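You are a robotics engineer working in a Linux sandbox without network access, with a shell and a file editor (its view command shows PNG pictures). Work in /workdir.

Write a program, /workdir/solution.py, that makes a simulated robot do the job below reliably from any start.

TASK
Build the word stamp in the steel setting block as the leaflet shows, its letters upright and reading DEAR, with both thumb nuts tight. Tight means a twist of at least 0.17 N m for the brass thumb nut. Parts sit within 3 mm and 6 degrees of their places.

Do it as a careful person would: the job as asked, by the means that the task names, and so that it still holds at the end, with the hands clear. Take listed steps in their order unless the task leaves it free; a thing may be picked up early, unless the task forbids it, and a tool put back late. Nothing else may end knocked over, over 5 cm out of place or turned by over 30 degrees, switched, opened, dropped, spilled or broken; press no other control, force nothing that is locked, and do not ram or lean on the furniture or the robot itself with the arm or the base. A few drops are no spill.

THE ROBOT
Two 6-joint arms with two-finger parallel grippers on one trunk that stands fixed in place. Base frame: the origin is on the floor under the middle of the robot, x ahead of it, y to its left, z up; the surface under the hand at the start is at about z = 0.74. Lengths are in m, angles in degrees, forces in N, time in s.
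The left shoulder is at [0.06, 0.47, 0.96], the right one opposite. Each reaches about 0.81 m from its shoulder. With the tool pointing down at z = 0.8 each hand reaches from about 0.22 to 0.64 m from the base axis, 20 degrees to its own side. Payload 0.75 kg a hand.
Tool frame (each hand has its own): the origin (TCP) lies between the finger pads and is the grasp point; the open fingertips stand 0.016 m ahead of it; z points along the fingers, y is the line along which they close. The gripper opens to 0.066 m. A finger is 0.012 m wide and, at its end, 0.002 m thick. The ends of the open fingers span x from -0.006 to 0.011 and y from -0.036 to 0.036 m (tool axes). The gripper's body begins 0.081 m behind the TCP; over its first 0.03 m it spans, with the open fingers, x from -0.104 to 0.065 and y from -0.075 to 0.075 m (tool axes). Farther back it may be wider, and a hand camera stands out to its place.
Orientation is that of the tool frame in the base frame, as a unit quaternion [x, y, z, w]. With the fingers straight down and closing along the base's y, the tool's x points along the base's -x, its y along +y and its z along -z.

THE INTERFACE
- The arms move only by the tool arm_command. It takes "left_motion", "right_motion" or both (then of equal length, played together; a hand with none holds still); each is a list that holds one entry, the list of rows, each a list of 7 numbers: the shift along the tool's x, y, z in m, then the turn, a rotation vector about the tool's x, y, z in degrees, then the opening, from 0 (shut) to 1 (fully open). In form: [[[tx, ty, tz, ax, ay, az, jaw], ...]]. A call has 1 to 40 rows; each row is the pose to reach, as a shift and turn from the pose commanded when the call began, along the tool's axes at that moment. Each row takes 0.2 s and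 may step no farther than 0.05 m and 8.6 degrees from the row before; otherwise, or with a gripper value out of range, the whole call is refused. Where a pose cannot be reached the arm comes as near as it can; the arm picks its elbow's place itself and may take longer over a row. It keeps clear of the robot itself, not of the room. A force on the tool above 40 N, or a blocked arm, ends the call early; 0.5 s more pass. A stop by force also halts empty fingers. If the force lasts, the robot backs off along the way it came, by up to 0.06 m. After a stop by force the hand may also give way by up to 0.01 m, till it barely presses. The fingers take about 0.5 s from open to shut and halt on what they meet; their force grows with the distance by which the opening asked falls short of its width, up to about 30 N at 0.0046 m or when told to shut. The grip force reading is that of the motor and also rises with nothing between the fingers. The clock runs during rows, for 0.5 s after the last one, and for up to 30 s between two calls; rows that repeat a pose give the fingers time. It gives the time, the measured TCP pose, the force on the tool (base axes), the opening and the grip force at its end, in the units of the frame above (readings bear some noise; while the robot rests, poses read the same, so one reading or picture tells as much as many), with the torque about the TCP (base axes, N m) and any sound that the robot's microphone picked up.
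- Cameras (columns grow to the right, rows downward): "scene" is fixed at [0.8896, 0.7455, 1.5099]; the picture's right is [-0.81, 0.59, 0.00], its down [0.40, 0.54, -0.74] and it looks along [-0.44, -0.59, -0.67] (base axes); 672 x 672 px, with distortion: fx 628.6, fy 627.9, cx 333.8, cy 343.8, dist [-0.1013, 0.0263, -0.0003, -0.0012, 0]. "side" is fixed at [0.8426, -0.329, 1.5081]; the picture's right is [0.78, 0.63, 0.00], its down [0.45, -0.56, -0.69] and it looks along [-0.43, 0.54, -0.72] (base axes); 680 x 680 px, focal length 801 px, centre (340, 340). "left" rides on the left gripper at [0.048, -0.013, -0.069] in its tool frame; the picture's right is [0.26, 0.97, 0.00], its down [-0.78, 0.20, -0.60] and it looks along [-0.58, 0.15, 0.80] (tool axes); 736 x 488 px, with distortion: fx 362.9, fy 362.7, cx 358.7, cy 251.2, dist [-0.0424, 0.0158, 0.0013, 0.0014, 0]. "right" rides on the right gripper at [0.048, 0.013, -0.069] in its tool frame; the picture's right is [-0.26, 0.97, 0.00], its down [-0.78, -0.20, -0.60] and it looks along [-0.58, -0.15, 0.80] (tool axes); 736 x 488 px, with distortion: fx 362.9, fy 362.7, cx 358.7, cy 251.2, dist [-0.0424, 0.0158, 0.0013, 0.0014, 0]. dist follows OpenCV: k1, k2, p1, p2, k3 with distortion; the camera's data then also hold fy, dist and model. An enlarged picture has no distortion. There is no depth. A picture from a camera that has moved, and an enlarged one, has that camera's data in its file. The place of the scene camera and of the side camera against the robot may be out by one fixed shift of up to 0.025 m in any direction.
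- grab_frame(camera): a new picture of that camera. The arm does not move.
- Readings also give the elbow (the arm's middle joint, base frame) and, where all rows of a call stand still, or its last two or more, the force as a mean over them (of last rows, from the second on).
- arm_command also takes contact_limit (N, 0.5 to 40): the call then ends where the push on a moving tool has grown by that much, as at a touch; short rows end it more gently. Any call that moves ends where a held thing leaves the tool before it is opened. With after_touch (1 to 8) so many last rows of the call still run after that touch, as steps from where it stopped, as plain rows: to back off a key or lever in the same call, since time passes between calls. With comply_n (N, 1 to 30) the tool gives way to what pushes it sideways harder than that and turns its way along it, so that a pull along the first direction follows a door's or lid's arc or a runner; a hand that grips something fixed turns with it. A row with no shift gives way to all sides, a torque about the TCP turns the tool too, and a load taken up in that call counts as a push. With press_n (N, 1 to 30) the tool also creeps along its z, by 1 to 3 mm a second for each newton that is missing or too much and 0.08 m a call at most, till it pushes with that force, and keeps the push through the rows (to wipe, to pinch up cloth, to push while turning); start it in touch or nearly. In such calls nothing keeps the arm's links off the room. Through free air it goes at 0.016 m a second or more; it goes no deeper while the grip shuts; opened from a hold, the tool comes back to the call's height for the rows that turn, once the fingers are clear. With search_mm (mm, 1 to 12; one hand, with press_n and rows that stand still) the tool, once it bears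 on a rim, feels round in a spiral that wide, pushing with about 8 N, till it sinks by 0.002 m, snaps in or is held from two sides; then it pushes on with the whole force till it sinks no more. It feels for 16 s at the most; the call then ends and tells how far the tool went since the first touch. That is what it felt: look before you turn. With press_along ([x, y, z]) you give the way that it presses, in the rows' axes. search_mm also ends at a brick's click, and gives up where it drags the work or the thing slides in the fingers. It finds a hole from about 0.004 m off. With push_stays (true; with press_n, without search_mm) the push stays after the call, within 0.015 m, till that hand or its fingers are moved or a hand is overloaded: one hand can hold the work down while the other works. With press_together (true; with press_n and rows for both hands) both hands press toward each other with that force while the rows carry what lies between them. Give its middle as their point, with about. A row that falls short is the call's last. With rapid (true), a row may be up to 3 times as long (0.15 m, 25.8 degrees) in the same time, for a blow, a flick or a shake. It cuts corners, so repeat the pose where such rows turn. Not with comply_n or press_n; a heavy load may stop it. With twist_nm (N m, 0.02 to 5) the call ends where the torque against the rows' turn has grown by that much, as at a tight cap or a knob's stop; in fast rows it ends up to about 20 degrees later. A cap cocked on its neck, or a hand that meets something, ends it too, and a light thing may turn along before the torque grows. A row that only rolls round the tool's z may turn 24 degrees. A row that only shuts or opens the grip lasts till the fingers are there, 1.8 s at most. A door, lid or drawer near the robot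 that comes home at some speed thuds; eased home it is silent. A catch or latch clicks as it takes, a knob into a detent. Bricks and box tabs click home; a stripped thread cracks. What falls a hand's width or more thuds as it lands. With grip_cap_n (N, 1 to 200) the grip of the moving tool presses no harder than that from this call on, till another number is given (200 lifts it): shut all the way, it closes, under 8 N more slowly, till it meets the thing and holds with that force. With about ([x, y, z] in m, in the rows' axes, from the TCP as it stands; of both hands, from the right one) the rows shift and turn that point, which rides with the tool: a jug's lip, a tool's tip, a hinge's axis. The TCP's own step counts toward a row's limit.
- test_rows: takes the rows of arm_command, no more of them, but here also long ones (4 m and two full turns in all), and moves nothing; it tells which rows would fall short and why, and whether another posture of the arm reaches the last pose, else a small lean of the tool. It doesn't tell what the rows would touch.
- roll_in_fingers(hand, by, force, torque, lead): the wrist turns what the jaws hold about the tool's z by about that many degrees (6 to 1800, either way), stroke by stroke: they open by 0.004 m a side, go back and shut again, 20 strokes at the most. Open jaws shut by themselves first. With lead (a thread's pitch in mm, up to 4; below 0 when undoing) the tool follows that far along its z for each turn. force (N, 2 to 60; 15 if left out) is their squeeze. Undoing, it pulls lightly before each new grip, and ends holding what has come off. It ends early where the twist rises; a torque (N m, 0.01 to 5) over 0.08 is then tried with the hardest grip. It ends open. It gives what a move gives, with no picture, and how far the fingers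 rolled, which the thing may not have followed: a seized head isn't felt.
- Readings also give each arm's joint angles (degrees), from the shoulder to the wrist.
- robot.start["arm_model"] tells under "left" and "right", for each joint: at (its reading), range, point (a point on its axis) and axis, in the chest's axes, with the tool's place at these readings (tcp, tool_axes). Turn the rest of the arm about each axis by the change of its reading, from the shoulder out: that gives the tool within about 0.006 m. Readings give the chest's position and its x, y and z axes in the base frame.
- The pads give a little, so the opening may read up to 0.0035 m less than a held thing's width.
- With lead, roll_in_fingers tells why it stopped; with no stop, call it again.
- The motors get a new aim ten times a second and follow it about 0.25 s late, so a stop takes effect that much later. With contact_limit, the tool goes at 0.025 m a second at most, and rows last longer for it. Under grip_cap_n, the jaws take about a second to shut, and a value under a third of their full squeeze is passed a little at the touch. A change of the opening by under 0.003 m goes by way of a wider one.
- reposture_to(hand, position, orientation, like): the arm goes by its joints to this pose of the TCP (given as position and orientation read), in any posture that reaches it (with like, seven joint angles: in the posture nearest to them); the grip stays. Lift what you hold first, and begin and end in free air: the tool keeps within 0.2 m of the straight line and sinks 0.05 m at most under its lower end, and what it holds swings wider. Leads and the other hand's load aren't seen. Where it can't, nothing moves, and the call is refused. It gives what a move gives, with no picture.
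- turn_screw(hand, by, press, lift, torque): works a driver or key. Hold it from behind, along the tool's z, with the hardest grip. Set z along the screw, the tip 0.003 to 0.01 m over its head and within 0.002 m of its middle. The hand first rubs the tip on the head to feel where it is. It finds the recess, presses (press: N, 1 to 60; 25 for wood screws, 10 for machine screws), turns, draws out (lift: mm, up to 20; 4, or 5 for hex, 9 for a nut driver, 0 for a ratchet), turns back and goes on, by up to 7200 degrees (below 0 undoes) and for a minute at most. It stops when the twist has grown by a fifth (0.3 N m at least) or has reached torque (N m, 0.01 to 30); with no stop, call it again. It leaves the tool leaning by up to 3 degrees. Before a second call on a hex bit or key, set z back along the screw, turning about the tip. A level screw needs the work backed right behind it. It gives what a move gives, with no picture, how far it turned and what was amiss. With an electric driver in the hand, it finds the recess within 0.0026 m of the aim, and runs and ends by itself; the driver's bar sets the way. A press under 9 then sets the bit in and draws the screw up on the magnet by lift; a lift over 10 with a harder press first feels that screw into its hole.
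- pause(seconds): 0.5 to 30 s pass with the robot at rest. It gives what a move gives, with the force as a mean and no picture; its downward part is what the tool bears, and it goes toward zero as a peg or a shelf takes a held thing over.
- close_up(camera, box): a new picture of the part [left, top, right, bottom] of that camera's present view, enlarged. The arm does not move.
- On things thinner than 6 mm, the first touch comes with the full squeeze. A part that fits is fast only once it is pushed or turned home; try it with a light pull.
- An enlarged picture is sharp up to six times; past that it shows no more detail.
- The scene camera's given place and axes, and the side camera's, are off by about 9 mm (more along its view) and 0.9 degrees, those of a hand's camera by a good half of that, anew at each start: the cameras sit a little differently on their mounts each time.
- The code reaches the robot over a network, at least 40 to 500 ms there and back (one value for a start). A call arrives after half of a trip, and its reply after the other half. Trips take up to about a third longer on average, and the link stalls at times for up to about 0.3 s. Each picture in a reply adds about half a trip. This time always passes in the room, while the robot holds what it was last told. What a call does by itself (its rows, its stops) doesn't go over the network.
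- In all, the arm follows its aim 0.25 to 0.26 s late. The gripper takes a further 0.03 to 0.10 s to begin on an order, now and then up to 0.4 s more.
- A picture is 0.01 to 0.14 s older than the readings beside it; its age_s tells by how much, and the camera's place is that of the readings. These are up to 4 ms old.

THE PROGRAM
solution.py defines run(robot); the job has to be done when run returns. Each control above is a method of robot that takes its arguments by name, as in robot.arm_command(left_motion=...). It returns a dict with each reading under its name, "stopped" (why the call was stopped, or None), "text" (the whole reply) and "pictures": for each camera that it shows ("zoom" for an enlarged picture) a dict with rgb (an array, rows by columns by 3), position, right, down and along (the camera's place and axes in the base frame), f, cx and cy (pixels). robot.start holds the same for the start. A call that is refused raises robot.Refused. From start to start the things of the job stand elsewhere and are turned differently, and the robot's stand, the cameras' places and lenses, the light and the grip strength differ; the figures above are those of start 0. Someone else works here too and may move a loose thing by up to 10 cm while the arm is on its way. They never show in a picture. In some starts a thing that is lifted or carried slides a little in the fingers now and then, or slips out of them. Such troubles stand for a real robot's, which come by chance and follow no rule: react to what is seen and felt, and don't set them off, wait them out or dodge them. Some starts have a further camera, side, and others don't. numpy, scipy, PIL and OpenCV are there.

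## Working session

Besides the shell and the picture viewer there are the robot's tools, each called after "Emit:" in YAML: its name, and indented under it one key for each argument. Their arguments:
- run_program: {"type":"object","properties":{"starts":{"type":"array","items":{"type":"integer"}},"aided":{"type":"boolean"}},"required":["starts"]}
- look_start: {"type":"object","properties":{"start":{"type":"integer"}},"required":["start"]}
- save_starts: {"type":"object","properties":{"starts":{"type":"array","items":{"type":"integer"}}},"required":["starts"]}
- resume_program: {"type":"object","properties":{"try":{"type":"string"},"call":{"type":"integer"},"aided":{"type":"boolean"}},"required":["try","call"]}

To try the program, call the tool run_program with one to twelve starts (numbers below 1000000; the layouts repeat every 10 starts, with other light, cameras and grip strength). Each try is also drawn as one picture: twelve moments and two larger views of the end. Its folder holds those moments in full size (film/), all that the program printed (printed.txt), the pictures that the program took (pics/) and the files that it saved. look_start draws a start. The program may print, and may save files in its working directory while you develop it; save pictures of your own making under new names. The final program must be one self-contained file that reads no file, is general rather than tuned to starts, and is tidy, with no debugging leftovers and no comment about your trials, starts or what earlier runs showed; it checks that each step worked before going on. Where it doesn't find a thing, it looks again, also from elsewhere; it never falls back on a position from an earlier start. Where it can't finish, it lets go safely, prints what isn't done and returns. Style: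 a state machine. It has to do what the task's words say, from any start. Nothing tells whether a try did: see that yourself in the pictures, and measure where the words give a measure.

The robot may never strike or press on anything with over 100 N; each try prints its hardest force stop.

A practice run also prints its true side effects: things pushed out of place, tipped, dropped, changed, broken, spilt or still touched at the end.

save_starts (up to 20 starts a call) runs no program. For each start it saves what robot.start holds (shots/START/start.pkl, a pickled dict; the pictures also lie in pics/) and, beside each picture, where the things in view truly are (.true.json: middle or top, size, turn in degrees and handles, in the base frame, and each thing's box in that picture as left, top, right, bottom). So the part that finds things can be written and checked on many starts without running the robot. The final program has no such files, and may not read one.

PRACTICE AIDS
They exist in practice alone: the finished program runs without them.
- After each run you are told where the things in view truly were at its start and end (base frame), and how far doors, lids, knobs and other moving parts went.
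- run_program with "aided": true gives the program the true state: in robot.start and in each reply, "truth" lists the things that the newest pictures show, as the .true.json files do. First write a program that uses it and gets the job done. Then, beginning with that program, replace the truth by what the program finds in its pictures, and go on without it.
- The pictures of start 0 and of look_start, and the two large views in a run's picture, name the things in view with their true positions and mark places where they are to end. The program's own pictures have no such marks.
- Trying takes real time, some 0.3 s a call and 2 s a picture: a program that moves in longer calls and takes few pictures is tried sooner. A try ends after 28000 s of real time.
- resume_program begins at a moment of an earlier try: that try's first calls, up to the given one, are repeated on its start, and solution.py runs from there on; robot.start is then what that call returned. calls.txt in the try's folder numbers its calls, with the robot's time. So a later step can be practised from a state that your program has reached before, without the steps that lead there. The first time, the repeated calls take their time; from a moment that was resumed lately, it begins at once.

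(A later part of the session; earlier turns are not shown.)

```bash
cd /workdir; cat src/h_plan.py src/j_job.py
```

```text
# ---------------------------------------------------------------- planning

REACH, STUD_REACH, EASY_REACH = 0.6, 0.592, 0.585
CLUTTER_Z = TABLE_Z + 0.04
FAR_X, FAR_Z = 0.585, 0.935
PICK_GAP, LEAVE_GAP, STROKE_GAP = 6 * MM, 3 * MM, 4 * MM
RELAY_COST = 1.5
LONGEST_DRAW = 0.039


def skin(solid, spacing):
    """Points all over the surface of a convex body."""
    points = []
    for a, b, c in solid.points[ConvexHull(solid.points).simplices]:
        count = int(np.linalg.norm([b - a, c - b, a - c], axis=1).max() / spacing) + 1
        points += [a + ((b - a) * i + (c - a) * j) / count for i in range(count + 1) for j in range(count + 1 - i)]
    points = np.array(points)
    return np.vstack([solid.points, points[np.unique(np.round(points / spacing), axis=0, return_index=True)[1]]])


FINGERS = np.vstack([skin(solid, spacing * MM) for solid, spacing in zip(fingers_shape(MM).solids, (5, 9, 5, 9))])
BULK = np.vstack([skin(solid, 16 * MM) for solid in (
    box(-34, 28, -75, 75, -111, -81), box(-27, 29, -55, 55, -81, -62), box(-115, -34, -28, 28, -150, -90),
    box(28, 72, -40, 40, -111, -58), drum(0, (-240, 40), (-111, 40)))])


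class Move:
    """One piece of handling: a part, the hand and its hold, and the place on a support where it is to go."""

    def __init__(self, part, side, hold, support, place):
        self.part, self.side, self.hold, self.support, self.place = part, side, hold, support, place


class Room:
    """Tells where a hand may be, among the known things other than the ones left out."""

    def __init__(self, belief, parts, but=()):
        self.belief, self.bodies = belief, []
        for part in parts:
            if part not in but and belief.knows(part):
                back = inv(belief.place(part))
                self.bodies += [(solid, back, part.berth) for solid in part.bulk]

    def gap(self, points):
        """How far the points keep from the things; more than 0.03 m counts as far."""
        least, middle = 1.0, points.mean(axis=0)
        radius = np.linalg.norm(points - middle, axis=1).max() + 0.03
        for solid, back, berth in self.bodies:
            if solid.distance(apply(back, middle)) < radius:
                local = apply(back, points)
                near = np.all((local > solid.low - 0.03) & (local < solid.high + 0.03), axis=1)
                if near.any():
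                    least = min(least, solid.distance(local[near]).min() - berth)
        return least

    def stretch(self, side, tool):
        """How far the wrist is from the shoulder at this tool pose."""
        return np.linalg.norm(apply(tool, (0, 0, -HAND)) - apply(self.belief.stand(side), shoulder_of(SIDES[side])))

    def arm_cost(self, side, tool):
        """How awkward this tool pose is for the arm and the body of the hand; inf where it can't be."""
        far, bulk = self.stretch(side, tool), apply(tool, BULK)
        if far > REACH or bulk[:, 2].min() < CLUTTER_Z - 0.012:
            return np.inf
        q = self.belief.readings_for(side, tool)
        if np.any(q < LIMITS[:, 0] + 6) or np.any(q > LIMITS[:, 1] - 6) or q[4] < 15:
            return np.inf
        _, elbow, wrist, _ = links(SIDES[side], q)
        gap = min(self.gap(bulk), self.gap(np.linspace(elbow[:3, 3], wrist[:3, 3], 12) - 0.04 * UP))
        if gap < 4 * MM:
            return np.inf
        beyond = max(0.0, bulk[bulk[:, 2] < FAR_Z, 0].max(initial=0) - FAR_X)
        return (100 * max(0.0, far - EASY_REACH) + 80 * max(0.0, 0.016 - gap) + (150 * beyond) ** 2
                + angle_between(tool[:3, 2], -UP) ** 2 / 800)

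    def finger_gap(self, tool, opening):
        points = FINGERS.copy()
        points[:, 1] += np.sign(points[:, 1]) * opening / 2
        return self.gap(apply(tool, points))

    def cost(self, side, at, hold, gap):
        """How awkward it is to have a hold on a part at this pose, with the fingers gap away from it."""
        tool = at @ hold.tool
        cost = self.arm_cost(side, tool)
        if cost == np.inf:
            return cost
        free = self.finger_gap(shift(z=2.5 * MM) @ tool, min(hold.width + 2 * gap, FULL_OPENING))
        return np.inf if free < 0 else cost + 200 * max(0.0, 3 * MM - free)

    def passes(self, side, path, opening, load):
        """Whether the hand and its load (points in the tool frame) get along a path of joint readings."""
        for q in path:
            tool = self.belief.tool(side, q)
            bulk = apply(tool, BULK)
            if self.gap(bulk) < 4 * MM or self.finger_gap(tool, opening) < 8 * MM:
                return False
            if np.any((bulk[:, 0] > FAR_X + 0.015) & (bulk[:, 2] < FAR_Z)):
                return False
            if len(load) and self.gap(apply(tool, load)) < 8 * MM:
                return False
        return True

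    def sector(self, side, nut, hold):
        """The last joint's angles at which a clockwise stroke through this hold on a nut may begin and end."""
        middle, ends = self.belief.readings_for(side, nut @ hold.tool)[5], []
        for way in (SIDES[side], -SIDES[side]):
            angles = np.arange(middle, 163 * way, 10 * way)
            tools = rolled(self.belief, side, nut, hold, angles[1:])
            ends.append(middle + 10 * way * len(list(itertools.takewhile(lambda tool: self.arm_cost(side, tool) < 4, tools))))
        return ends


def rolled(belief, side, nut, hold, angles):
    """The tool poses of a hold on a nut that is turned till the last joint reads these angles."""
    middle = belief.readings_for(side, nut @ hold.tool)[5]
    return [nut @ turn('z', SIDES[side] * (angle - middle)) @ hold.tool for angle in angles]


def cheapest(options):
    """Of options (cost, ...) the possible ones, the cheapest first."""
    return sorted((option for option in options if option[0] < np.inf), key=lambda option: option[0])


def cheapest_at(room, options, at, gap):
    """The cheapest of options (cost, side, hold) once the part stands at this pose."""
    best = np.inf, None, None
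    for cost, side, hold in options[:40]:
        if cost < best[0]:
            best = min(best, (cost + room.cost(side, at, hold, gap), side, hold), key=lambda option: option[0])
    return best


def holds_on(room, part):
    """The ways (cost, side, hold) to take a part where it stands, the cheapest first."""
    place = room.belief.place(part)
    return cheapest((hold.cost + room.cost(side, place, hold, PICK_GAP), side, hold)
                    for side, hold in itertools.product(SIDES, part.holds))


def plan_move(room, part, picks, support, seats, spots):
    """The next move that brings a part to one of its seats on support, or to a spot from where it can go on."""
    under = room.belief.place(support)
    ends = {(side, hold): min(((room.cost(side, under @ seat, hold, LEAVE_GAP), seat) for seat in seats),
                              key=lambda option: option[0])
            for side, hold in itertools.product(SIDES, part.holds) if hold.final}
    best, move = np.inf, None
    for cost, side, hold in picks:
        if hold.final and cost + ends[side, hold][0] < best:
            best, move = cost + ends[side, hold][0], Move(part, side, hold, support, ends[side, hold][1])
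    lasts = cheapest((hold.cost + cost, side, hold) for (side, hold), (cost, _) in ends.items())
    if not picks or not lasts:
        return None
    for spot in spots:
        if RELAY_COST + picks[0][0] + lasts[0][0] > best - 0.05:
            break
        cost, side, hold = cheapest_at(room, picks, spot, LEAVE_GAP)
        if RELAY_COST + cost + lasts[0][0] < best:
            cost += RELAY_COST + cheapest_at(room, lasts, spot, PICK_GAP)[0]
            if cost < best:
                best, move = cost, Move(part, side, hold, TABLE, inv(room.belief.place(TABLE)) @ spot)
    return move


def plan_screwing(room, nut, frame, seat):
    """The hand and hold that give the longest strokes on a nut that is on its stud."""
    place, options = room.belief.place(frame) @ seat, []
    for side, hold in itertools.product(SIDES, nut.holds):
        cost = room.cost(side, place, hold, PICK_GAP) if hold.final else np.inf
        if cost < 4:
            options.append((cost + 300 / (np.ptp(room.sector(side, place, hold)) + 10), side, hold))
    return next((Move(nut, side, hold, frame, seat) for _, side, hold in cheapest(options)), None)


def overreach(room, block):
    """With the block at this pose, by how much the farther stud lies beyond the reach of both hands."""
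    top = (POCKET_FLOOR + NUT_SEAT + FINGERTIP + NUT_TOP / 2) * MM
    tools = [hanging(apply(block, (end * STUD_X * MM, 0, top)), 0) for end in (-1, 1)]
    return max(min(room.stretch(side, tool) for side in SIDES) for tool in tools) - STUD_REACH


def plan_draw(eyes, room, block):
    """The shortest shift over the bare table that brings the block's studs within reach, or None."""
    place, options = room.belief.place(block), []
    rim = apply(place, [np.add(a, share * np.subtract(b, a)) * MM
                        for a, b in rectangle(160, 62, 8) for share in np.linspace(0, 1, 20)])
    for yaw in np.radians(np.arange(90, 271, 7.5)):
        heading = np.array([np.cos(yaw), np.sin(yaw), 0])
        for length in np.arange(0.008, 0.12, 0.002):
            left = overreach(room, shift(*length * heading) @ place)
            if left < 0 or (length > LONGEST_DRAW and left < 3 * MM):
                swept = np.vstack([rim + heading * way for way in np.linspace(4 * MM, length + 4 * MM, 8)])
                if room.gap(swept) > 3 * MM:
                    options.append((length + 0.1 * np.mean(~eyes.at_cells(eyes.bare, swept)), length * heading))
                break
    return next((way for _, way in cheapest(options)), None)


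def free_spots(eyes, room, part):
    """Poses on the bare table, in reach of both hands where possible, at which the part has room."""
    space = cv2.distanceTransform(np.pad(eyes.bare, 1).astype(np.uint8), cv2.DIST_L2, 5)[1:-1, 1:-1] * CELL
    length, width = np.ptp(part.look.corners[:, :2], axis=0)
    spine = np.linspace(-1, 1, 7)[:, None] * (max(length - width, 0) / 2, 0, 0)
    xs, ys = np.meshgrid(np.arange(0.28, 0.5, 0.02), np.arange(-0.12, 0.3, 0.02))
    places = sorted(zip(xs.ravel(), ys.ravel()), key=lambda at: np.hypot(at[0] - 0.33, at[1]))
    table, taken = room.belief.place(TABLE)[2, 3], []
    for x, y in places:
        if len(taken) >= 12 or any(np.hypot(x - a, y - b) < 0.03 for a, b in taken):
            continue
        for yaw in np.arange(0, max(part.look.period, 90), 30):
            spot = shift(x, y, table) @ turn('z', yaw)
            if (eyes.at_cells(space, apply(spot, spine)).min() > width / 2 + 0.012
                    and room.gap(apply(spot, np.vstack([part.look.corners, spine]))) > 0.015):
                taken += [(x, y)] * ((x, y) not in taken)
                yield spot


# ---------------------------------------------------------------- the job

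VIEWS = [('left', (0.28, 0.19, 1.04), -15), ('left', (0.27, 0.05, 1.02), -15), ('left', (0.29, -0.05, 0.98), -15),
         ('left', (0.36, 0.1, 1.0), 60), ('right', (0.27, -0.08, 1.0), 15), ('right', (0.36, -0.03, 0.98), -50),
         ('right', (0.33, -0.16, 0.95), 15), ('left', (0.33, 0.02, 0.95), 0), ('left', (0.31, 0.17, 0.95), 0)]
SEATED = spread((0.8, 0.8, 0.7), (1.5, 1.5, 2))
MOST_TRIES, MOST_TROUBLES = 14, 25


class State(enum.Enum):
    RISE, SURVEY, CHOOSE, PICK, SET_DOWN, INSERT, VERIFY, DRAW, SCREW, INSPECT, RECOVER, RETREAT, END = range(13)


class Work(enum.Enum):
    PLACE, RUN_DOWN, SNUG, TIGHTEN = 'put in place', 'run down', 'made snug', 'tightened'


class Job:
    """The state machine. Each state is the method of its name, which returns the next state."""

    def __init__(self, robot):
        self.parts = make_parts()
        self.block, self.frame, self.handle, *self.letters, first, second, self.leaflet = self.parts
        self.nuts = [first, second]
        self.hands = Hands(robot, self.parts)
        self.eyes = self.hands.eyes
        # One nut alone would lever the plate up, so both go down before either is tightened.
        self.steps = [(part, Work.PLACE) for part in [self.frame] + self.letters + [self.handle]] + [
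            (first, Work.PLACE), (first, Work.RUN_DOWN), (second, Work.PLACE), (second, Work.SNUG),
            (first, Work.TIGHTEN), (second, Work.TIGHTEN)]
        self.move = self.way = self.reading = None
        self.tries = self.troubles = self.draws = 0

    @property
    def belief(self):
        return self.hands.belief

    def run(self, state=State.RISE):
        while state is not State.END:
            try:
                state = getattr(self, state.name.lower())()
            except Trouble as trouble:
                print(f'{state.name.lower()}: {trouble}')
                self.troubles += 1
                if state is State.RETREAT:
                    state = State.END
                else:
                    state = State.RECOVER if self.troubles < MOST_TROUBLES else State.RETREAT
        for part, work in self.steps:
            print(f'Not done: the {part} is not {work.value}.')

    def step_done(self):
        part, work = self.steps.pop(0)
        self.tries = 0
        print(f'The {part} is {work.value}.')

    def rise(self):
        self.hands.rise()
        return State.SURVEY

    # ---- finding the parts

    def missing(self):
        return [part for part in [self.leaflet] + self.parts[:-1]
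                if part in self.hands.lost or part not in self.belief.support]

    def views(self):
        """Tool poses to look from: first round the places where parts were lost, then over the whole table."""
        sides = sorted(SIDES, key=lambda side: side in self.hands.parked)
        for part, at in list(self.hands.lost.items()):
            for yaw in (0, 70, -70, 140, -140):
                tool = hanging((*at[:2], 0.93), yaw) @ shift(0.11)
                side = next((side for side in sides if self.hands.room().arm_cost(side, tool) < 3), None)
                if side and part in self.hands.lost:
                    yield side, tool
        for side, at, yaw in VIEWS:
            yield side, hanging(at, yaw)

    def search(self, part):
        """Seeks a part in the last picture; one that was lost may also have come to rest in its seat or on the block."""
        if part is self.leaflet:
            return self.eyes.find(part, ((0.25, 0.55), (0.3, 0.8)), 8)
        if self.move and self.move.part is part and self.move.support != TABLE and self.belief.knows(self.move.support):
            if self.eyes.find_at(part, self.move.support, self.move.place, ASKEW):
                return True
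        if self.eyes.find(part, ZONE):
            return True
        if part not in self.hands.lost or part is self.block:
            return False
        near = around(self.belief.place(self.block)[:, 3], 0.1)
        return any(self.eyes.find(part, near, 3, height, PERCHED) for height in (0.013, 0.024, 0.038))

    def survey(self):
        least = 0 if self.eyes.bare.any() else 2
        for count, (side, tool) in enumerate(self.views()):
            if count >= least and not self.missing():
                break
            self.hands.travel(side, tool)
            self.hands.look(side)
            self.hands.confirm_all(but=self.missing())
            for part in self.missing():
                if self.search(part):
                    self.hands.lost.pop(part, None)
            self.eyes.map_table()
        return State.CHOOSE

    # ---- choosing the next move

    def seats(self, part):
        """What a part goes on, and its places there."""
        if part is self.frame:
            return self.block, [shift(z=POCKET_FLOOR * MM) @ turn('z', yaw) for yaw in (0, 180)]
        if part is self.handle:
            return self.frame, [shift(z=PLATE_SEAT * MM) @ turn('z', yaw) for yaw in (0, 180)]
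        if part in self.letters:
            slot = self.letters.index(part)
            if slot == 0:
                self.reading = turn('z', 180 * (self.belief.place(self.frame)[1, 0] > 0))
            return self.frame, [self.reading @ shift((slot - 1.5) * PITCH * MM, 0, LETTER_SEAT * MM)]
        taken = [self.end_of(nut) for nut in self.nuts if (nut, Work.PLACE) not in self.steps]
        return self.frame, [shift(end * STUD_X * MM, 0, NUT_SEAT * MM) @ turn('z', yaw)
                            for end in (-1, 1) if end not in taken for yaw in range(0, 360, 45)]

    def end_of(self, nut):
        return np.sign(self.belief.between(self.frame, nut)[0][0, 3])

    def picks(self, room, part):
        if self.belief.support[part] in SIDES:
            return [(0.0, self.move.side, self.move.hold)]
        return holds_on(room, part)

    def draw_needed(self):
        """Plans to draw the block nearer, by its frame, if a stud is too far off for a hand to turn its nut."""
        room = self.hands.room(self.eyes.riders(self.block))
        if self.draws > 2 or overreach(room, self.belief.place(self.block)) < 4 * MM:
            return False
        self.way = plan_draw(self.eyes, room, self.block)
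        if self.way is None:
            return False
        room, seat = self.hands.room([self.frame]), self.belief.between(self.block, self.frame)[0]
        picks = [(cost + hold.cost, side, hold) for cost, side, hold in holds_on(room, self.frame)]
        _, side, hold = cheapest_at(room, cheapest(picks), shift(*self.way) @ self.belief.place(self.frame), LEAVE_GAP)
        self.move = Move(self.frame, side, hold, self.block, seat)
        return hold is not None

    def choose(self):
        if not self.steps:
            return State.INSPECT
        part, work = self.steps[0]
        self.tries += 1
        if self.tries > MOST_TRIES:
            return State.RETREAT
        absent = [each for each in self.missing() if each in (part, self.block, self.leaflet)]
        if absent:
            self.tries += 4
            raise Trouble(f'not found: {absent}')
        if work is Work.PLACE and self.belief.support[part] in self.parts and self.sits(part):
            self.step_done()
            return State.CHOOSE
        if part is not self.frame and self.belief.support[part] not in SIDES and self.draw_needed():
            return State.DRAW
        room = self.hands.room(self.eyes.riders(part))
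        if work is Work.PLACE:
            move = plan_move(room, part, self.picks(room, part), *self.seats(part), free_spots(self.eyes, room, part))
        else:
            move = plan_screwing(room, part, self.frame, shift(self.end_of(part) * STUD_X * MM, 0, NUT_SEAT * MM))
        if move is None:
            raise Trouble(f'there is no way to get at the {part}')
        self.move = move
        if work is not Work.PLACE:
            return State.SCREW
        return self.carry() if self.belief.support[part] in SIDES else State.PICK

    # ---- handling

    def carry(self):
        return State.SET_DOWN if self.move.support == TABLE else State.INSERT

    def pick(self):
        if not self.hands.reach(self.move):
            return State.CHOOSE
        self.hands.grasp(self.move)
        return self.carry()

    def set_down(self):
        self.hands.set_down(self.move)
        return State.CHOOSE

    def insert(self):
        move, hands = self.move, self.hands
        hands.travel(move.side, hands.vantage(move))
        hands.check_held(move)
        if not hands.sight_anew(move.side, move.support, least=0.15):
            return State.CHOOSE
        hands.travel(move.side, hands.over_goal(move, move.part.mouth + 0.025))
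        depth = (THREAD_LENGTH * (move.part in self.nuts) + 3) * MM
        # Feeling round with a long part that is half in would drag the block, so those are aimed anew first.
        seeks = (0, 0, 0, 2) if move.part in (self.frame, self.handle) else (2, 2, 2)
        if not any(hands.insert(move, depth, count) for count in seeks):
            self.tries += 2
            raise Trouble(f'the {move.part} does not go in')
        if move.part in self.nuts:
            hands.start_thread(move)
        else:
            hands.release(move, SEATED)
        return State.VERIFY

    def sits(self, part):
        """Whether a part is believed to be in one of its seats."""
        if part in self.nuts:
            x, y, z = self.belief.between(self.frame, part)[0][:3, 3] / MM
            return np.hypot(abs(x) - STUD_X, y) < 2.5 and -2 < z - NUT_SEAT < THREAD_LENGTH + 2.5
        support, seats = self.seats(part)
        offs = [step_of(inv(seat) @ self.belief.between(support, part)[0]) for seat in seats]
        return any(np.abs(off[:3]).max() < 2.4 * MM and np.degrees(np.abs(off[3:]).max()) < 4.5 for off in offs)

    def verify(self):
        part, side = self.move.part, self.move.side
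        self.hands.look(side)
        for below in self.belief.stack(part)[:-1]:
            self.hands.track(below)
        if not (self.hands.track(part) or self.eyes.track(part, ASKEW)):
            self.hands.lose(part)
            raise Trouble(f'the {part} is not where it was left')
        return State.CHOOSE

    def draw(self):
        if self.hands.reach(self.move):
            self.draws += 1
            self.hands.draw(self.move, self.way)
            self.hands.sight_anew(self.move.side, self.frame)
            if not self.sits(self.frame):
                self.steps.insert(0, (self.frame, Work.PLACE))
        return State.CHOOSE

    def screw(self):
        move, hands, work = self.move, self.hands, self.steps[0][1]
        self.belief.seat(move.part, self.frame, raised(move.place, hands.height(move)), ON_STUD)
        if not hands.reach(move):
            return State.CHOOSE
        sector = hands.sector(move)
        hands.run_down(move, sector, SPARE_GAP if work is Work.RUN_DOWN else -np.inf)
        if work is Work.TIGHTEN:
            print(f'The {move.part} takes a twist of {hands.tighten(move, sector):.2f} N m.')
        hands.ease_off(move)
        self.step_done()
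        return State.CHOOSE

    # ---- ending

    def inspect(self):
        self.hands.sight_anew(self.move.side, self.move.part)
        self.steps = [(part, Work.PLACE) for part in [self.frame, self.handle] + self.nuts if not self.sits(part)]
        return State.RETREAT

    def recover(self):
        for side in SIDES:
            if side not in self.hands.parked:
                self.hands.back_off(side)
        return State.SURVEY

    def retreat(self):
        for side in SIDES:
            part = self.hands.held(side)
            if part:
                room, table = self.hands.room(), self.belief.place(TABLE)
                for spot in free_spots(self.eyes, room, part):
                    if room.cost(side, spot, self.move.hold, LEAVE_GAP) < np.inf and self.hands.set_down(
                            Move(part, side, self.move.hold, TABLE, inv(table) @ spot)):
                        break
            self.hands.park(side)
        return State.END


def run(robot):
    Job(robot).run()
```

```bash
cd /workdir; cat src/i_skills.py; cat tools/devlog.py
```

```text
# ---------------------------------------------------------------- skills

PARKING = {'left': hanging((0.27, 0.36, 1.1), -15), 'right': hanging((0.28, -0.34, 1.07), 15)}
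HUBS = {'left': (0.35, 0.08), 'right': (0.35, -0.1)}
TOUCH = 7.0
LIGHT_GRIP, SNUG, TIGHT = 10.0, 0.115, 0.28
SPARE_GAP = 1.5 * MM
STANDING = spread((6, 6, 0.1), (0.1, 0.1, 5))
ON_STUD = spread((0.3, 0.3, 0.5), 0.7)
IN_FINGERS, IN_SEAT, ASKEW = spread(2, 5), spread(1.5, 3), spread(5, 10)


def raised(place, height):
    return shift(z=height) @ place


class Hands:
    """What the arms do with the parts, guided by the hand cameras."""

    def __init__(self, robot, parts):
        self.parts, self.arms = parts, {side: Arm(robot, side) for side in SIDES}
        self.eyes = Eyes(parts, {side: arm.mount for side, arm in self.arms.items()})
        self.gauged, self.parked, self.lost = set(), set(), {}

    @property
    def belief(self):
        for side, arm in self.arms.items():
            if self.eyes.belief.joints.get(side) is not arm.q:
                self.eyes.belief.arm_at(side, arm.q)
        return self.eyes.belief

    def held(self, side):
        return next((part for part in self.parts if self.belief.support.get(part) == side), None)

    def room(self, but=()):
        return Room(self.belief, self.parts, list(but) + [self.held(side) for side in SIDES])

    def lose(self, part):
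        """Notes that a part has to be sought near where it was. One that carries others keeps its last pose."""
        self.lost[part] = self.belief.place(part)[:3, 3]
        if len(self.eyes.riders(part)) == 1:
            self.belief.forget(part)

    # ---- going about

    def path(self, side, tools, start=None):
        path = [self.arms[side].q if start is None else start]
        for tool in tools:
            path += line(SIDES[side], path[-1], self.belief.readings_for(side, tool))
        return path[1:]

    @staticmethod
    def check(side, stopped):
        if stopped:
            raise Trouble(f'the {side} arm was stopped: {stopped}')

    def go(self, side, *tools, free=True):
        self.check(side, self.arms[side].follow(self.path(side, tools), free))

    def travel(self, side, goal):
        """Takes the hand up, over and down to goal, as low as the things on the way allow."""
        for other in SIDES:
            if other != side:
                self.park(other)
        self.parked.discard(side)
        self.check(side, self.arms[side].follow(self.route(side, goal)))

    def route(self, side, goal):
        arm, room, part, start = self.arms[side], self.room(), self.held(side), self.belief.place(side)
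        load = apply(self.belief.between(side, part)[0], part.look.corners) if part else np.zeros((0, 3))
        lowest = np.vstack([load, (0, 0, FINGERTIP * MM)])
        floor = CLUTTER_Z + max(-(lowest @ tool[2, :3]).min() for tool in (start, goal))
        for height in floor + np.array([0, 0.025, 0.05, 0.09, 0.15, 0.27]):
            up, over = (raised(tool, max(0.0, height - tool[2, 3])) for tool in (start, goal))
            hub = [pose(tool[:3, :3], (*HUBS[side], tool[2, 3])) for tool in (up, over)]
            for stops in ([over], hub + [over]):
                rise = self.path(side, [up])
                across = self.path(side, stops, rise[-1])
                if room.passes(side, across, max(arm.opening, arm.jaw), load):
                    return rise + across + self.path(side, [goal], across[-1])
        raise Trouble(f'there is no free way for the {side} hand')

    def park(self, side):
        if side not in self.parked:
            self.check(side, self.arms[side].follow(self.route(side, PARKING[side])))
            self.parked.add(side)

    def rise(self):
        """Takes both hands straight up, over everything, and then to their parking places."""
        for arm in self.arms.values():
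            arm.anchor(joints_for(arm.sign, raised(arm.tool, max(0.0, 1.07 - arm.tool[2, 3]))))
        for side in sorted(SIDES, key=lambda side: -abs(self.arms[side].tool[1, 3])):
            self.arms[side].anchor(joints_for(SIDES[side], PARKING[side]))
            self.parked.add(side)

    def withdraw(self, side):
        """Lifts a hand clear of its work; it opens fully unless it holds a part."""
        arm = self.arms[side]
        self.go(side, raised(self.belief.place(side), 0.05))
        if not self.held(side):
            arm.grip(FULL_OPENING)
        if not arm.anchored:
            arm.anchor(arm.q)

    def back_off(self, side):
        """Takes a hand out of whatever it was doing; it keeps only a part that it still holds."""
        arm = self.arms[side]
        if self.held(side) and arm.opening < 12 * MM:
            self.lose(self.held(side))
        if not self.held(side):
            arm.grip(arm.opening + 2 * PICK_GAP)
        self.withdraw(side)

    # ---- looking

    def look(self, side):
        arm = self.arms[side]
        picture = arm.picture()
        self.eyes.show(side, picture, arm.q, arm.opening)
        if not self.held(side) and side not in self.gauged and self.eyes.gauge_fingers():
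            self.gauged.add(side)

    def track(self, part, least=0.3):
        """Updates a part from the last picture, seeking it farther off if it stood on the table."""
        support = self.belief.support[part]
        if support != TABLE:
            return self.eyes.track(part, IN_FINGERS if support in SIDES else IN_SEAT, least)
        return (self.eyes.track(part, STANDING, least)
                or self.eyes.find(part, around(self.belief.place(part)[:, 3], 0.12)))

    def confirm_all(self, but=()):
        """Sharpens the belief on the resting parts, and follows up loose ones that don't show where they should."""
        for part in self.parts[:-1]:
            if part not in but and self.belief.knows(part) and self.belief.support[part] not in SIDES:
                if not self.eyes.confirm(part) and self.belief.support[part] == TABLE and self.eyes.in_view(part):
                    self.track(part)

    def sight_anew(self, side, part, least=0.3):
        """Looks at a part and what it rests on; tells whether it still is about where it was believed to be."""
        before, stack = self.belief.place(part), self.belief.stack(part)
        self.look(side)
        if self.held(side):
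            self.track(self.held(side))
        self.confirm_all(but=stack)
        if not any([self.track(each, least) for each in stack]):
            self.lose(stack[0])
            raise Trouble(f'the {stack[0]} is not where it was')
        moved = step_of(inv(before) @ self.belief.place(part))
        return np.linalg.norm(moved[:3]) < 0.012 and np.degrees(np.linalg.norm(moved[3:])) < 12

    # ---- fine moves

    def offset(self, key, goal):
        """The shift and turn, in base axes, that take a hand or what it holds to goal."""
        now = self.belief.place(key)
        return goal[:3, 3] - now[:3, 3], rotvec(goal @ inv(now))

    def tool_for(self, side, key, goal):
        """The tool pose that brings key, the hand or what it holds, to goal."""
        return goal @ self.belief.between(key, side)[0]

    def centre(self, side, key, goal, tolerance):
        """Trims the wrist till key will pass through goal when the shoulder alone lowers the arm."""
        arm = self.arms[side]
        for _ in range(4):
            way, twist = self.offset(key, goal)
            rates = jacobian(arm.sign, arm.q)
            rates[:3] += np.cross(rates[3:].T, self.belief.between(side, key)[0][:3, 3] @ arm.tool[:3, :3].T).T
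            change = np.linalg.solve(rates[[0, 1, 2, 5]][:, [1, 3, 4, 5]], np.r_[way, twist[2]])[1:]
            miss = np.linalg.norm(rates[:2, 3:] @ change)
            if (miss < tolerance and abs(np.degrees(change[2])) < 0.45) or way[2] > -2 * MM:
                return
            self.check(side, arm.trim(np.clip(np.degrees(change), -4, 4)))

    def lower(self, side, key, goal, straight_from, beyond=0.0):
        """Lowers key to goal, or beyond it, till it meets something; tells how far over goal it ends."""
        for _ in range(30):
            height = -self.offset(key, goal)[0][2]
            if height + beyond < 0.8 * MM or self.arms[side].push > TOUCH:
                break
            straight = height < straight_from
            self.check(side, self.arms[side].sink(min(height + beyond, (3.0 if straight else 1.8) * MM), straight))
        return height

    # ---- pick and place

    def reach(self, move):
        """Brings the open fingers round the part; False if it has moved so that a new plan is needed."""
        part, side, hold, arm = move.part, move.side, move.hold, self.arms[move.side]
        self.travel(side, raised(self.belief.place(part) @ hold.tool, 0.06))
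        if not self.sight_anew(side, part):
            return False
        self.eyes.map_table()
        arm.jaw = min(hold.width + 2 * PICK_GAP, FULL_OPENING)
        self.go(side, *(raised(self.belief.place(part) @ hold.tool, height) for height in (0.045, 0.02)))
        if not self.sight_anew(side, part):
            self.withdraw(side)
            return False
        goal = self.belief.place(part) @ hold.tool
        self.go(side, raised(goal, 0.006))
        self.centre(side, side, goal, 0.9 * MM)
        self.lower(side, side, goal, 0)
        if np.abs(self.offset(side, goal)[0]).max() > 4.5 * MM:
            raise Trouble(f'the fingers do not get down to the {part}')
        return True

    def pinch(self, move):
        arm = self.arms[move.side]
        arm.grip(0)
        if not -4.5 * MM < arm.opening - move.hold.width < 2 * MM:
            raise Trouble(f'the fingers closed to {arm.opening / MM:.1f} mm on the {move.part}')

    def grasp(self, move):
        """Closes the fingers on the part, which from then on goes with the hand."""
        try:
            self.pinch(move)
        except Trouble:
            self.lose(move.part)
            raise
        slid = step_of(self.belief.between(move.side, move.part)[0] @ move.hold.tool) * (1, 0, 1, 0, 1, 0)
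        place = pose_of(slid) @ inv(move.hold.tool)
        carry = adjoint(inv(place))
        self.belief.seat(move.part, move.side, place, carry @ spread((0.8, 0.4, 0.8), (1, 1, 0.8)) @ carry.T)

    def check_held(self, move):
        if self.arms[move.side].opening < move.hold.width - 6 * MM:
            self.lose(move.part)
            raise Trouble(f'the {move.part} has left the fingers')

    def goal(self, move):
        return self.belief.place(move.support) @ move.place

    def height(self, move):
        """How far the part is over its goal."""
        return -self.offset(move.part, self.goal(move))[0][2]

    def over_goal(self, move, height):
        """The tool pose at which the held part is this high over its goal."""
        return self.tool_for(move.side, move.part, raised(self.goal(move), height))

    def let_go(self, move):
        self.arms[move.side].grip(move.hold.width + 2 * LEAVE_GAP)
        self.withdraw(move.side)

    def release(self, move, cov):
        """Leaves the part on its support, where it settles level."""
        place = self.belief.between(move.support, move.part)[0]
        level = pose(turn('z', yaw_of(place))[:3, :3], (*place[:2, 3], move.place[2, 3]))
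        self.belief.seat(move.part, move.support, level, cov)
        self.let_go(move)

    def set_down(self, move):
        """Stands the held part on its spot of the table; False if that has been taken meanwhile."""
        self.travel(move.side, self.over_goal(move, 0.04))
        self.check_held(move)
        self.look(move.side)
        self.confirm_all()
        self.track(move.part)
        if self.room().gap(apply(self.goal(move), move.part.look.corners)) < 8 * MM:
            return False
        self.go(move.side, self.over_goal(move, 0.004))
        self.lower(move.side, move.part, self.goal(move), np.inf, beyond=4 * MM)
        self.check_held(move)
        self.release(move, spread((2, 2, 0.1), (0.1, 0.1, 3)))
        return True

    def vantage(self, move):
        """A tool pose near the goal from which the held part hides least of what it goes into."""
        over, room, arm = self.over_goal(move, move.part.mouth + 0.027), self.room(), self.arms[move.side]
        load = apply(self.belief.between(move.side, move.part)[0], move.part.look.corners)
        options = [(0.5, over)]
        for x, y in itertools.product((0, -0.03, 0.03, 0.06), (0, -0.03, 0.03, -0.055, 0.055)):
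            way = over[:3, :2] @ (x, y)
            tool = shift(*way[:2]) @ over
            if room.arm_cost(move.side, tool) < 3 and (x == y == 0 or room.passes(
                    move.side, [self.belief.readings_for(move.side, tool)], arm.opening, load)):
                options.append((self.eyes.doubt(move.support, move.side, tool) + 0.002 * np.hypot(x, y), tool))
        return cheapest(options)[0][1]

    def sight_fit(self, move):
        """Looks at the held part and at the little that shows of its seat."""
        self.check_held(move)
        self.look(move.side)
        self.track(move.part) or self.eyes.track(move.part, ASKEW)
        for other in self.eyes.riders(self.belief.stack(move.support)[0]):
            self.eyes.confirm(other, least=0.04)

    def insert(self, move, depth, seeks):
        """Lowers the held part into its seat; tells whether it got to within depth of it."""
        part, side = move.part, move.side
        self.go(side, self.over_goal(move, part.mouth + 0.024), self.over_goal(move, part.mouth + 0.009))
        self.sight_fit(move)
        self.centre(side, part, raised(self.goal(move), part.mouth), 0.7 * MM)
        self.lower(side, part, self.goal(move), part.mouth - 2 * MM, beyond=3 * MM)
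        for _ in range(seeks):
            if self.height(move) > depth:
                self.arms[side].seek(-self.belief.place(side)[2, :3])
        self.check_held(move)
        if self.height(move) > depth:
            self.sight_fit(move)
        return self.height(move) < depth

    def draw(self, move, way):
        """Pulls the block along way by the frame in its pocket. The soft arm has to aim well ahead."""
        side, block = move.side, move.support
        self.pinch(move)
        start, lead = self.belief.place(side), -1 * MM * UP
        for _ in range(24):
            gone = self.belief.place(side)[:3, 3] - start[:3, 3]
            left = (way - gone) * (1, 1, 0)
            if left @ unit(way) < 2 * MM or np.linalg.norm(lead - gone) > 0.045:
                break
            lead = lead + unit(left) * min(np.linalg.norm(left), 6 * MM)
            lead[2] += 1 * MM if self.arms[side].push > TOUCH else -np.clip(gone[2], 0, 2 * MM)
            self.go(side, shift(*lead) @ start, free=False)
        self.belief.nudge(block, shift(*gone[:2]) @ self.belief.place(block), spread((2, 2, 0), (0, 0, 3)))
        self.go(side, self.belief.place(side), free=False)
        self.let_go(move)

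    # ---- screwing

    def sector(self, move):
        return self.room([move.part]).sector(move.side, self.goal(move), move.hold)

    def astray(self, move):
        """How far (mm) the nut lies from its place between the fingers, along the tool's axes."""
        return (self.belief.between(move.side, move.part)[0] - inv(move.hold.tool))[:3, 3] / MM

    def roll(self, move, height, angle, span=165):
        """Rolls the hand round the stud as for a nut at this height, span at a time, till angle or a stop."""
        arm, nut = self.arms[move.side], raised(self.goal(move), height)
        for stop in np.linspace(arm.aim[5], angle, int(abs(angle - arm.aim[5]) / span) + 2)[1:]:
            angles = np.linspace(arm.aim[5], stop, int(abs(stop - arm.aim[5]) / 22) + 2)
            tools = rolled(self.belief, move.side, nut, move.hold, angles)
            self.check(move.side, arm.roll([self.belief.readings_for(move.side, tool) for tool in tools]))
            if np.linalg.norm(self.astray(move)[:2]) > 8:
                raise Trouble(f'the hand was pushed off the {move.part}')
            if arm.twist() > SNUG:
                return

    def stroke(self, move, angle, push=0.0):
        """Turns the nut on with a light grip; it goes down its thread as far as the plate lets it."""
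        arm, height = self.arms[move.side], self.height(move)
        arm.grip(0, LIGHT_GRIP)
        before = arm.q[5]
        self.roll(move, height - push, angle, 165 if height > SPARE_GAP else 60)
        turns = abs(arm.q[5] - before) / 360
        lower = min(turns * THREAD_PITCH * MM, height)
        self.belief.nudge(move.part, raised(self.belief.place(move.part), -lower), spread((0, 0, 0.3 * turns), 0))

    def wind_back(self, move, first, last):
        """Opens the fingers a little and brings them round the nut to where a stroke begins."""
        arm = self.arms[move.side]
        arm.grip(move.hold.width + 2 * STROKE_GAP)
        for _ in range(4):
            self.roll(move, self.height(move) + 0.5 * MM, first)
            arm.note_sag()
            self.look(move.side)
            self.confirm_all()
            x, y, z = self.astray(move)
            if -1.8 < x < 3 and abs(y) < 2.5 and -3 < z < 2.8:
                return
            self.roll(move, self.height(move) + 0.5 * MM, first + np.clip(last - first, -80, 80))
        raise Trouble(f'the fingers do not come to rest round the {move.part}')

    def start_thread(self, move):
        """Turns the held nut on the end of its thread, so that it takes, and lets go."""
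        self.belief.seat(move.part, move.support, raised(move.place, THREAD_LENGTH * MM), ON_STUD)
        self.stroke(move, self.sector(move)[1], push=2 * MM)
        self.ease_off(move)

    def run_down(self, move, sector, gap):
        """Spins the nut down, to this gap over the plate or till the fingers slip on it."""
        arm, (first, last) = self.arms[move.side], sector
        for _ in range(int(360 * (THREAD_LENGTH / THREAD_PITCH + 3) / (abs(last - first) + 10)) + 1):
            left = 360 * (self.height(move) - gap) / (THREAD_PITCH * MM)
            if left < 90:
                return
            self.wind_back(move, first, last)
            self.stroke(move, first + np.clip(last - first, -left, left))
            if arm.twist() > SNUG:
                return
        raise Trouble(f'the {move.part} does not come down')

    def tighten(self, move, sector):
        """Turns the nut on in small steps with the full grip, till it takes the twist of a tight one."""
        arm, (first, last) = self.arms[move.side], sector
        for _ in range(3):
            self.wind_back(move, first, last)
            self.pinch(move)
            for angle in np.arange(first, last, -2 * arm.sign)[1:]:
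                self.roll(move, 0, angle)
                if arm.twist() > TIGHT and arm.torque > 0.8 * TIGHT:
                    return arm.torque
        raise Trouble(f'the {move.part} does not get tight')

    def ease_off(self, move):
        """Takes the twist out of the wrist and lets go of the nut."""
        self.roll(move, self.height(move), self.arms[move.side].q[5])
        self.let_go(move)
# ---- dev logging (appended at build time only)
import sys,pickle,time,traceback,os
np.set_printoptions(precision=2,suppress=True,linewidth=200)
_LOG=open('log.txt','w'); _N=[0]; _J=[None]
def log(*a): print(*a,file=_LOG,flush=True)
def S6(T): return step_of(T)*[1e3,1e3,1e3,57.296,57.296,57.296]
def draw(pic,items,others=(),img=None):
    im=np.ascontiguousarray(pic.rgb[:,:,::-1].astype(np.uint8)) if img is None else img
    for shape,place in items:
        e=Edges(pic,shape,place,others,3,piece_px=9)
        if not e.count: continue
        g,w=e.match(np.zeros(e.count),1.0)
        for p,ww in zip(e.origin,w):
            cv2.circle(im,tuple(int(round(v*16)) for v in p),14,(0,255,0) if ww>0.15 else (255,0,255),-1,cv2.LINE_AA,4)
    return im
def overlay(eyes):
    B=eyes.belief; im=draw(eyes.picture,[(eyes.fingers,B.between(eyes.camera,eyes.side)[0])])
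    for p in eyes.parts:
        if B.knows(p): im=draw(eyes.picture,[(p.look.shape,B.between(eyes.camera,p)[0])],eyes.screens(B,[p]),im)
    return im
_pend=[None]
def _flush():
    if _pend[0]:
        eyes,name=_pend[0]; _pend[0]=None
        im=overlay(eyes); cv2.putText(im,name,(5,20),0,.6,(0,255,255),2); cv2.imwrite(name+'.jpg',im)
def _wrap(cls,name,after=None,before=None):
    f=getattr(cls,name)
    def g(self,*a,**k):
        if before: before(self,*a,**k)
        r=f(self,*a,**k)
        if after: after(self,r,*a,**k)
        return r
    setattr(cls,name,g)
def _call(self,r,control,**k):
    _N[0]+=1
    if control not in('grab_frame','close_up'):
        log('   #%d t%.0f %s %s xyz'%(_N[0],r['clock'],self.side[0],control[:4]),self.tool[:3,3]*1e3,'F',np.array(r.get(self.side+'_mean force',r[self.side+'_ft_force'])),'w %.1f'%(self.opening*1e3),'g %.0f'%r[self.side+'_gripper_force'],r['stopped'] or '', *[l for l in r['text'].split('\n') if 'sound' in l or 'heard' in l])
    if control=='roll_in_fingers': log(r['text'])
_wrap(Arm,'call',_call,lambda s,c,**k:_flush())
_wrap(Arm,'picture',lambda s,r,*a:_N.__setitem__(0,_N[0]+1),lambda s,*a:_flush())
_L={}
_wrap(Sight,'__init__',lambda s,r,*a:_L.__setitem__('s',s))
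_wrap(Belief,'learn',lambda s,r,*a:_L.__setitem__('chi',r))
def _look(self,r,side):
    _pend[0]=(self.eyes,'v%03d'%_N[0]); log('  look v%03d'%_N[0],side)
    B=self.eyes.belief; P=self.parts; ix=lambda k:P.index(k) if k in P else k
    pickle.dump(dict(x=B.x,cov=B.cov,support={ix(k):ix(v) for k,v in B.support.items()},base={ix(k):v for k,v in B.base.items()},joints=B.joints,side=side,opening=self.arms[side].opening,bare=np.packbits(self.eyes.bare),truth=self.arms[side].reply.get('truth')),open('v%03d.pkl'%_N[0],'wb'))
_wrap(Hands,'look',_look)
def _rel(self,part):
    B=self.belief
    if not B.knows(part): return ''
    return '%s %s'%(B.support[part],S6(B.between(B.support[part],part)[0]))
_sight=Eyes.sight
def _s(self,belief,part,slack,pinned=False,least=.3):
    r=_sight(self,belief,part,slack,pinned,least); s=_L['s']
    if not pinned and s.count and (slack.any() or (not r and s.share>least)): log('     sight',part,'ok' if r else 'NO','%.2f/%.2f'%(s.score,s.share),'moved',S6(inv(belief.between(self.camera,part)[0])@s.place))
    return r
Eyes.sight=_s
_wrap(Eyes,'track',lambda s,r,p,*a,**k:r and log('      ->',p,'on',_rel(s,p),'chi %.0f'%_L['chi']))
_wrap(Eyes,'agrees',lambda s,r,p,*a:r or log('      surprise',p,'%.0f'%_L['chi']))
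def _roll(s,r,move,*a):
    arm=s.arms[move.side]; log('      roll q5 %.0f twist %.3f T %.3f h %.1f'%(arm.q[5],arm.twist(),arm.torque,s.height(move)*1e3),'astray',s.astray(move))
_wrap(Hands,'roll',_roll)
_wrap(Hands,'wind_back',lambda s,r,move,*a:log('      wound h %.2f'%(s.height(move)*1e3),'handle',_rel(s,s.parts[2]),'block',S6(s.belief.place(s.parts[0]))[[0,1,5]]))
_wrap(Hands,'sector',lambda s,r,*a:log('      sector',np.array(r)))
_wrap(Hands,'draw',None,lambda s,m,way:log('      draw',way*1e3))
_wrap(Hands,'insert',lambda s,r,m,*a:log('      inserted',r,'%.1f'%(s.height(m)*1e3)))
_wrap(Job,'sits',lambda s,r,p:log('      sits',p,r,_rel(s,p)))
_wrap(Arm,'trim',None,lambda s,c:log('      trim',c))
_wrap(Eyes,'find',lambda s,r,p,*a,**k:log('     find',p,r,*(['%.2f/%.2f'%(_L['s'].score,_L['s'].share),_rel(s,p)] if r else [])))
_wrap(Eyes,'gauge_fingers',lambda s,r:log('     gauge',r))
_OFF=['']
_wrap(Hands,'offset',lambda s,r,key,goal:log('      off',key,r[0]*1e3,np.degrees(r[1])) if sys._getframe(2).f_code.co_name in('lower','centre') else None)
def _mv(m): return 'None' if m is None or m.hold is None else '%s %s hold %s -> %s %s'%(m.part,m.side,np.r_[m.hold.tool[:3,3]*1e3,yaw_of(m.hold.tool@turn('y',180)),angle_between(m.hold.tool[:3,2],-UP)],m.support,S6(m.place))
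def _dump(job,state):
    B=job.eyes.belief; P=job.parts; ix=lambda k:P.index(k) if k in P else k; m=job.move
    plain=lambda o:{k:v for k,v in vars(o).items() if isinstance(v,(int,float,str,set,np.ndarray,np.floating))}
    pickle.dump(dict(x=B.x,cov=B.cov,support={ix(k):ix(v) for k,v in B.support.items()},base={ix(k):v for k,v in B.base.items()},joints=B.joints,bare=np.packbits(job.eyes.bare),
        arms={s:plain(a) for s,a in job.hands.arms.items()},hands=plain(job.hands),lost={ix(k):v for k,v in job.hands.lost.items()},steps=[(ix(p),w.name) for p,w in job.steps],job=plain(job),state=state,
        move=m and (ix(m.part),m.side,m.part.holds.index(m.hold) if m.hold in m.part.holds else 0,ix(m.support),m.place)),open('s%03d_%s.pkl'%(_N[0],state),'wb'))
class _Start:
    """robot whose start holds what a fresh Arm needs"""
    def __init__(s,robot,run):
        import json
        s._r=robot; s.start=dict(robot.start); s.start['pictures']={}
        for side in SIDES:
            d=json.load(open(run+'/pics/000_%s.json'%side)) if os.path.exists(run+'/pics/000_%s.json'%side) else json.load(open('/workdir/start0/pics/000_%s.json'%side)); d['rgb']=np.zeros((8,8,3)); s.start['pictures'][side]=d
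    def __getattr__(s,k): return getattr(s._r,k)
def load_job(robot,run,name):
    run='/workdir/runs/'+run; d=pickle.load(open(run+'/'+name+'.pkl','rb')); job=Job(_Start(robot,run)); P=job.parts; ix=lambda k:P[k] if isinstance(k,int) else k
    B=job.eyes.belief; B.x,B.cov,B.joints=d['x'],d['cov'],d['joints']; _N[0]=int(name[1:4])
    B.support={ix(k):ix(v) for k,v in d['support'].items()}; B.base={ix(k):v for k,v in d['base'].items()}
    job.eyes.bare=np.unpackbits(d['bare'])[:job.eyes.bare.size].reshape(job.eyes.bare.shape)>0
    for s,a in job.hands.arms.items():
        a.mount=B.base[s,'mount']
        if 'arms' in d: vars(a).update({k:v for k,v in d['arms'][s].items() if k not in('q','tool')})
    if 'arms' in d:
        vars(job.hands).update(d['hands']); m=d['move']
        if 'steps' in d: job.steps=[(P[i],Work[w]) for i,w in d['steps']]; vars(job).update(d['job']); job.hands.lost={P[k]:v for k,v in d['lost'].items()}
        else: job.steps=job.steps[len(d['done']):]
        if m:
            if isinstance(m[2],int): h=P[m[0]].holds[m[2]]
            else: h=Hold((0,0,0),0,0,0,0); vars(h).update(m[2])
            job.move=Move(P[m[0]],m[1],h,ix(m[3]),m[4])
        job.hands.look(m[1] if m else 'left')
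    return job,d
for _st in State:
    if hasattr(Job,_st.name.lower()):
        _wrap(Job,_st.name.lower(),(lambda s,r:log('  move',_mv(s.move))) if _st.name=='CHOOSE' else None,(lambda n:lambda s:(log('==',n,s.move.part if s.move else '','at',_N[0],'cpu %.0f'%time.process_time()),_dump(s,n)))(_st.name))
_ti=Trouble.__init__
def _t(self,*a): log('!! TROUBLE',*a); _ti(self,*a)
Trouble.__init__=_t
_print=print
def print(*a,**k):
    _print(*a,**k)
    if 'file' not in k: log('>>',*a)
_run=run
def run(robot):
    try: _run(robot)
    finally: _flush()
```

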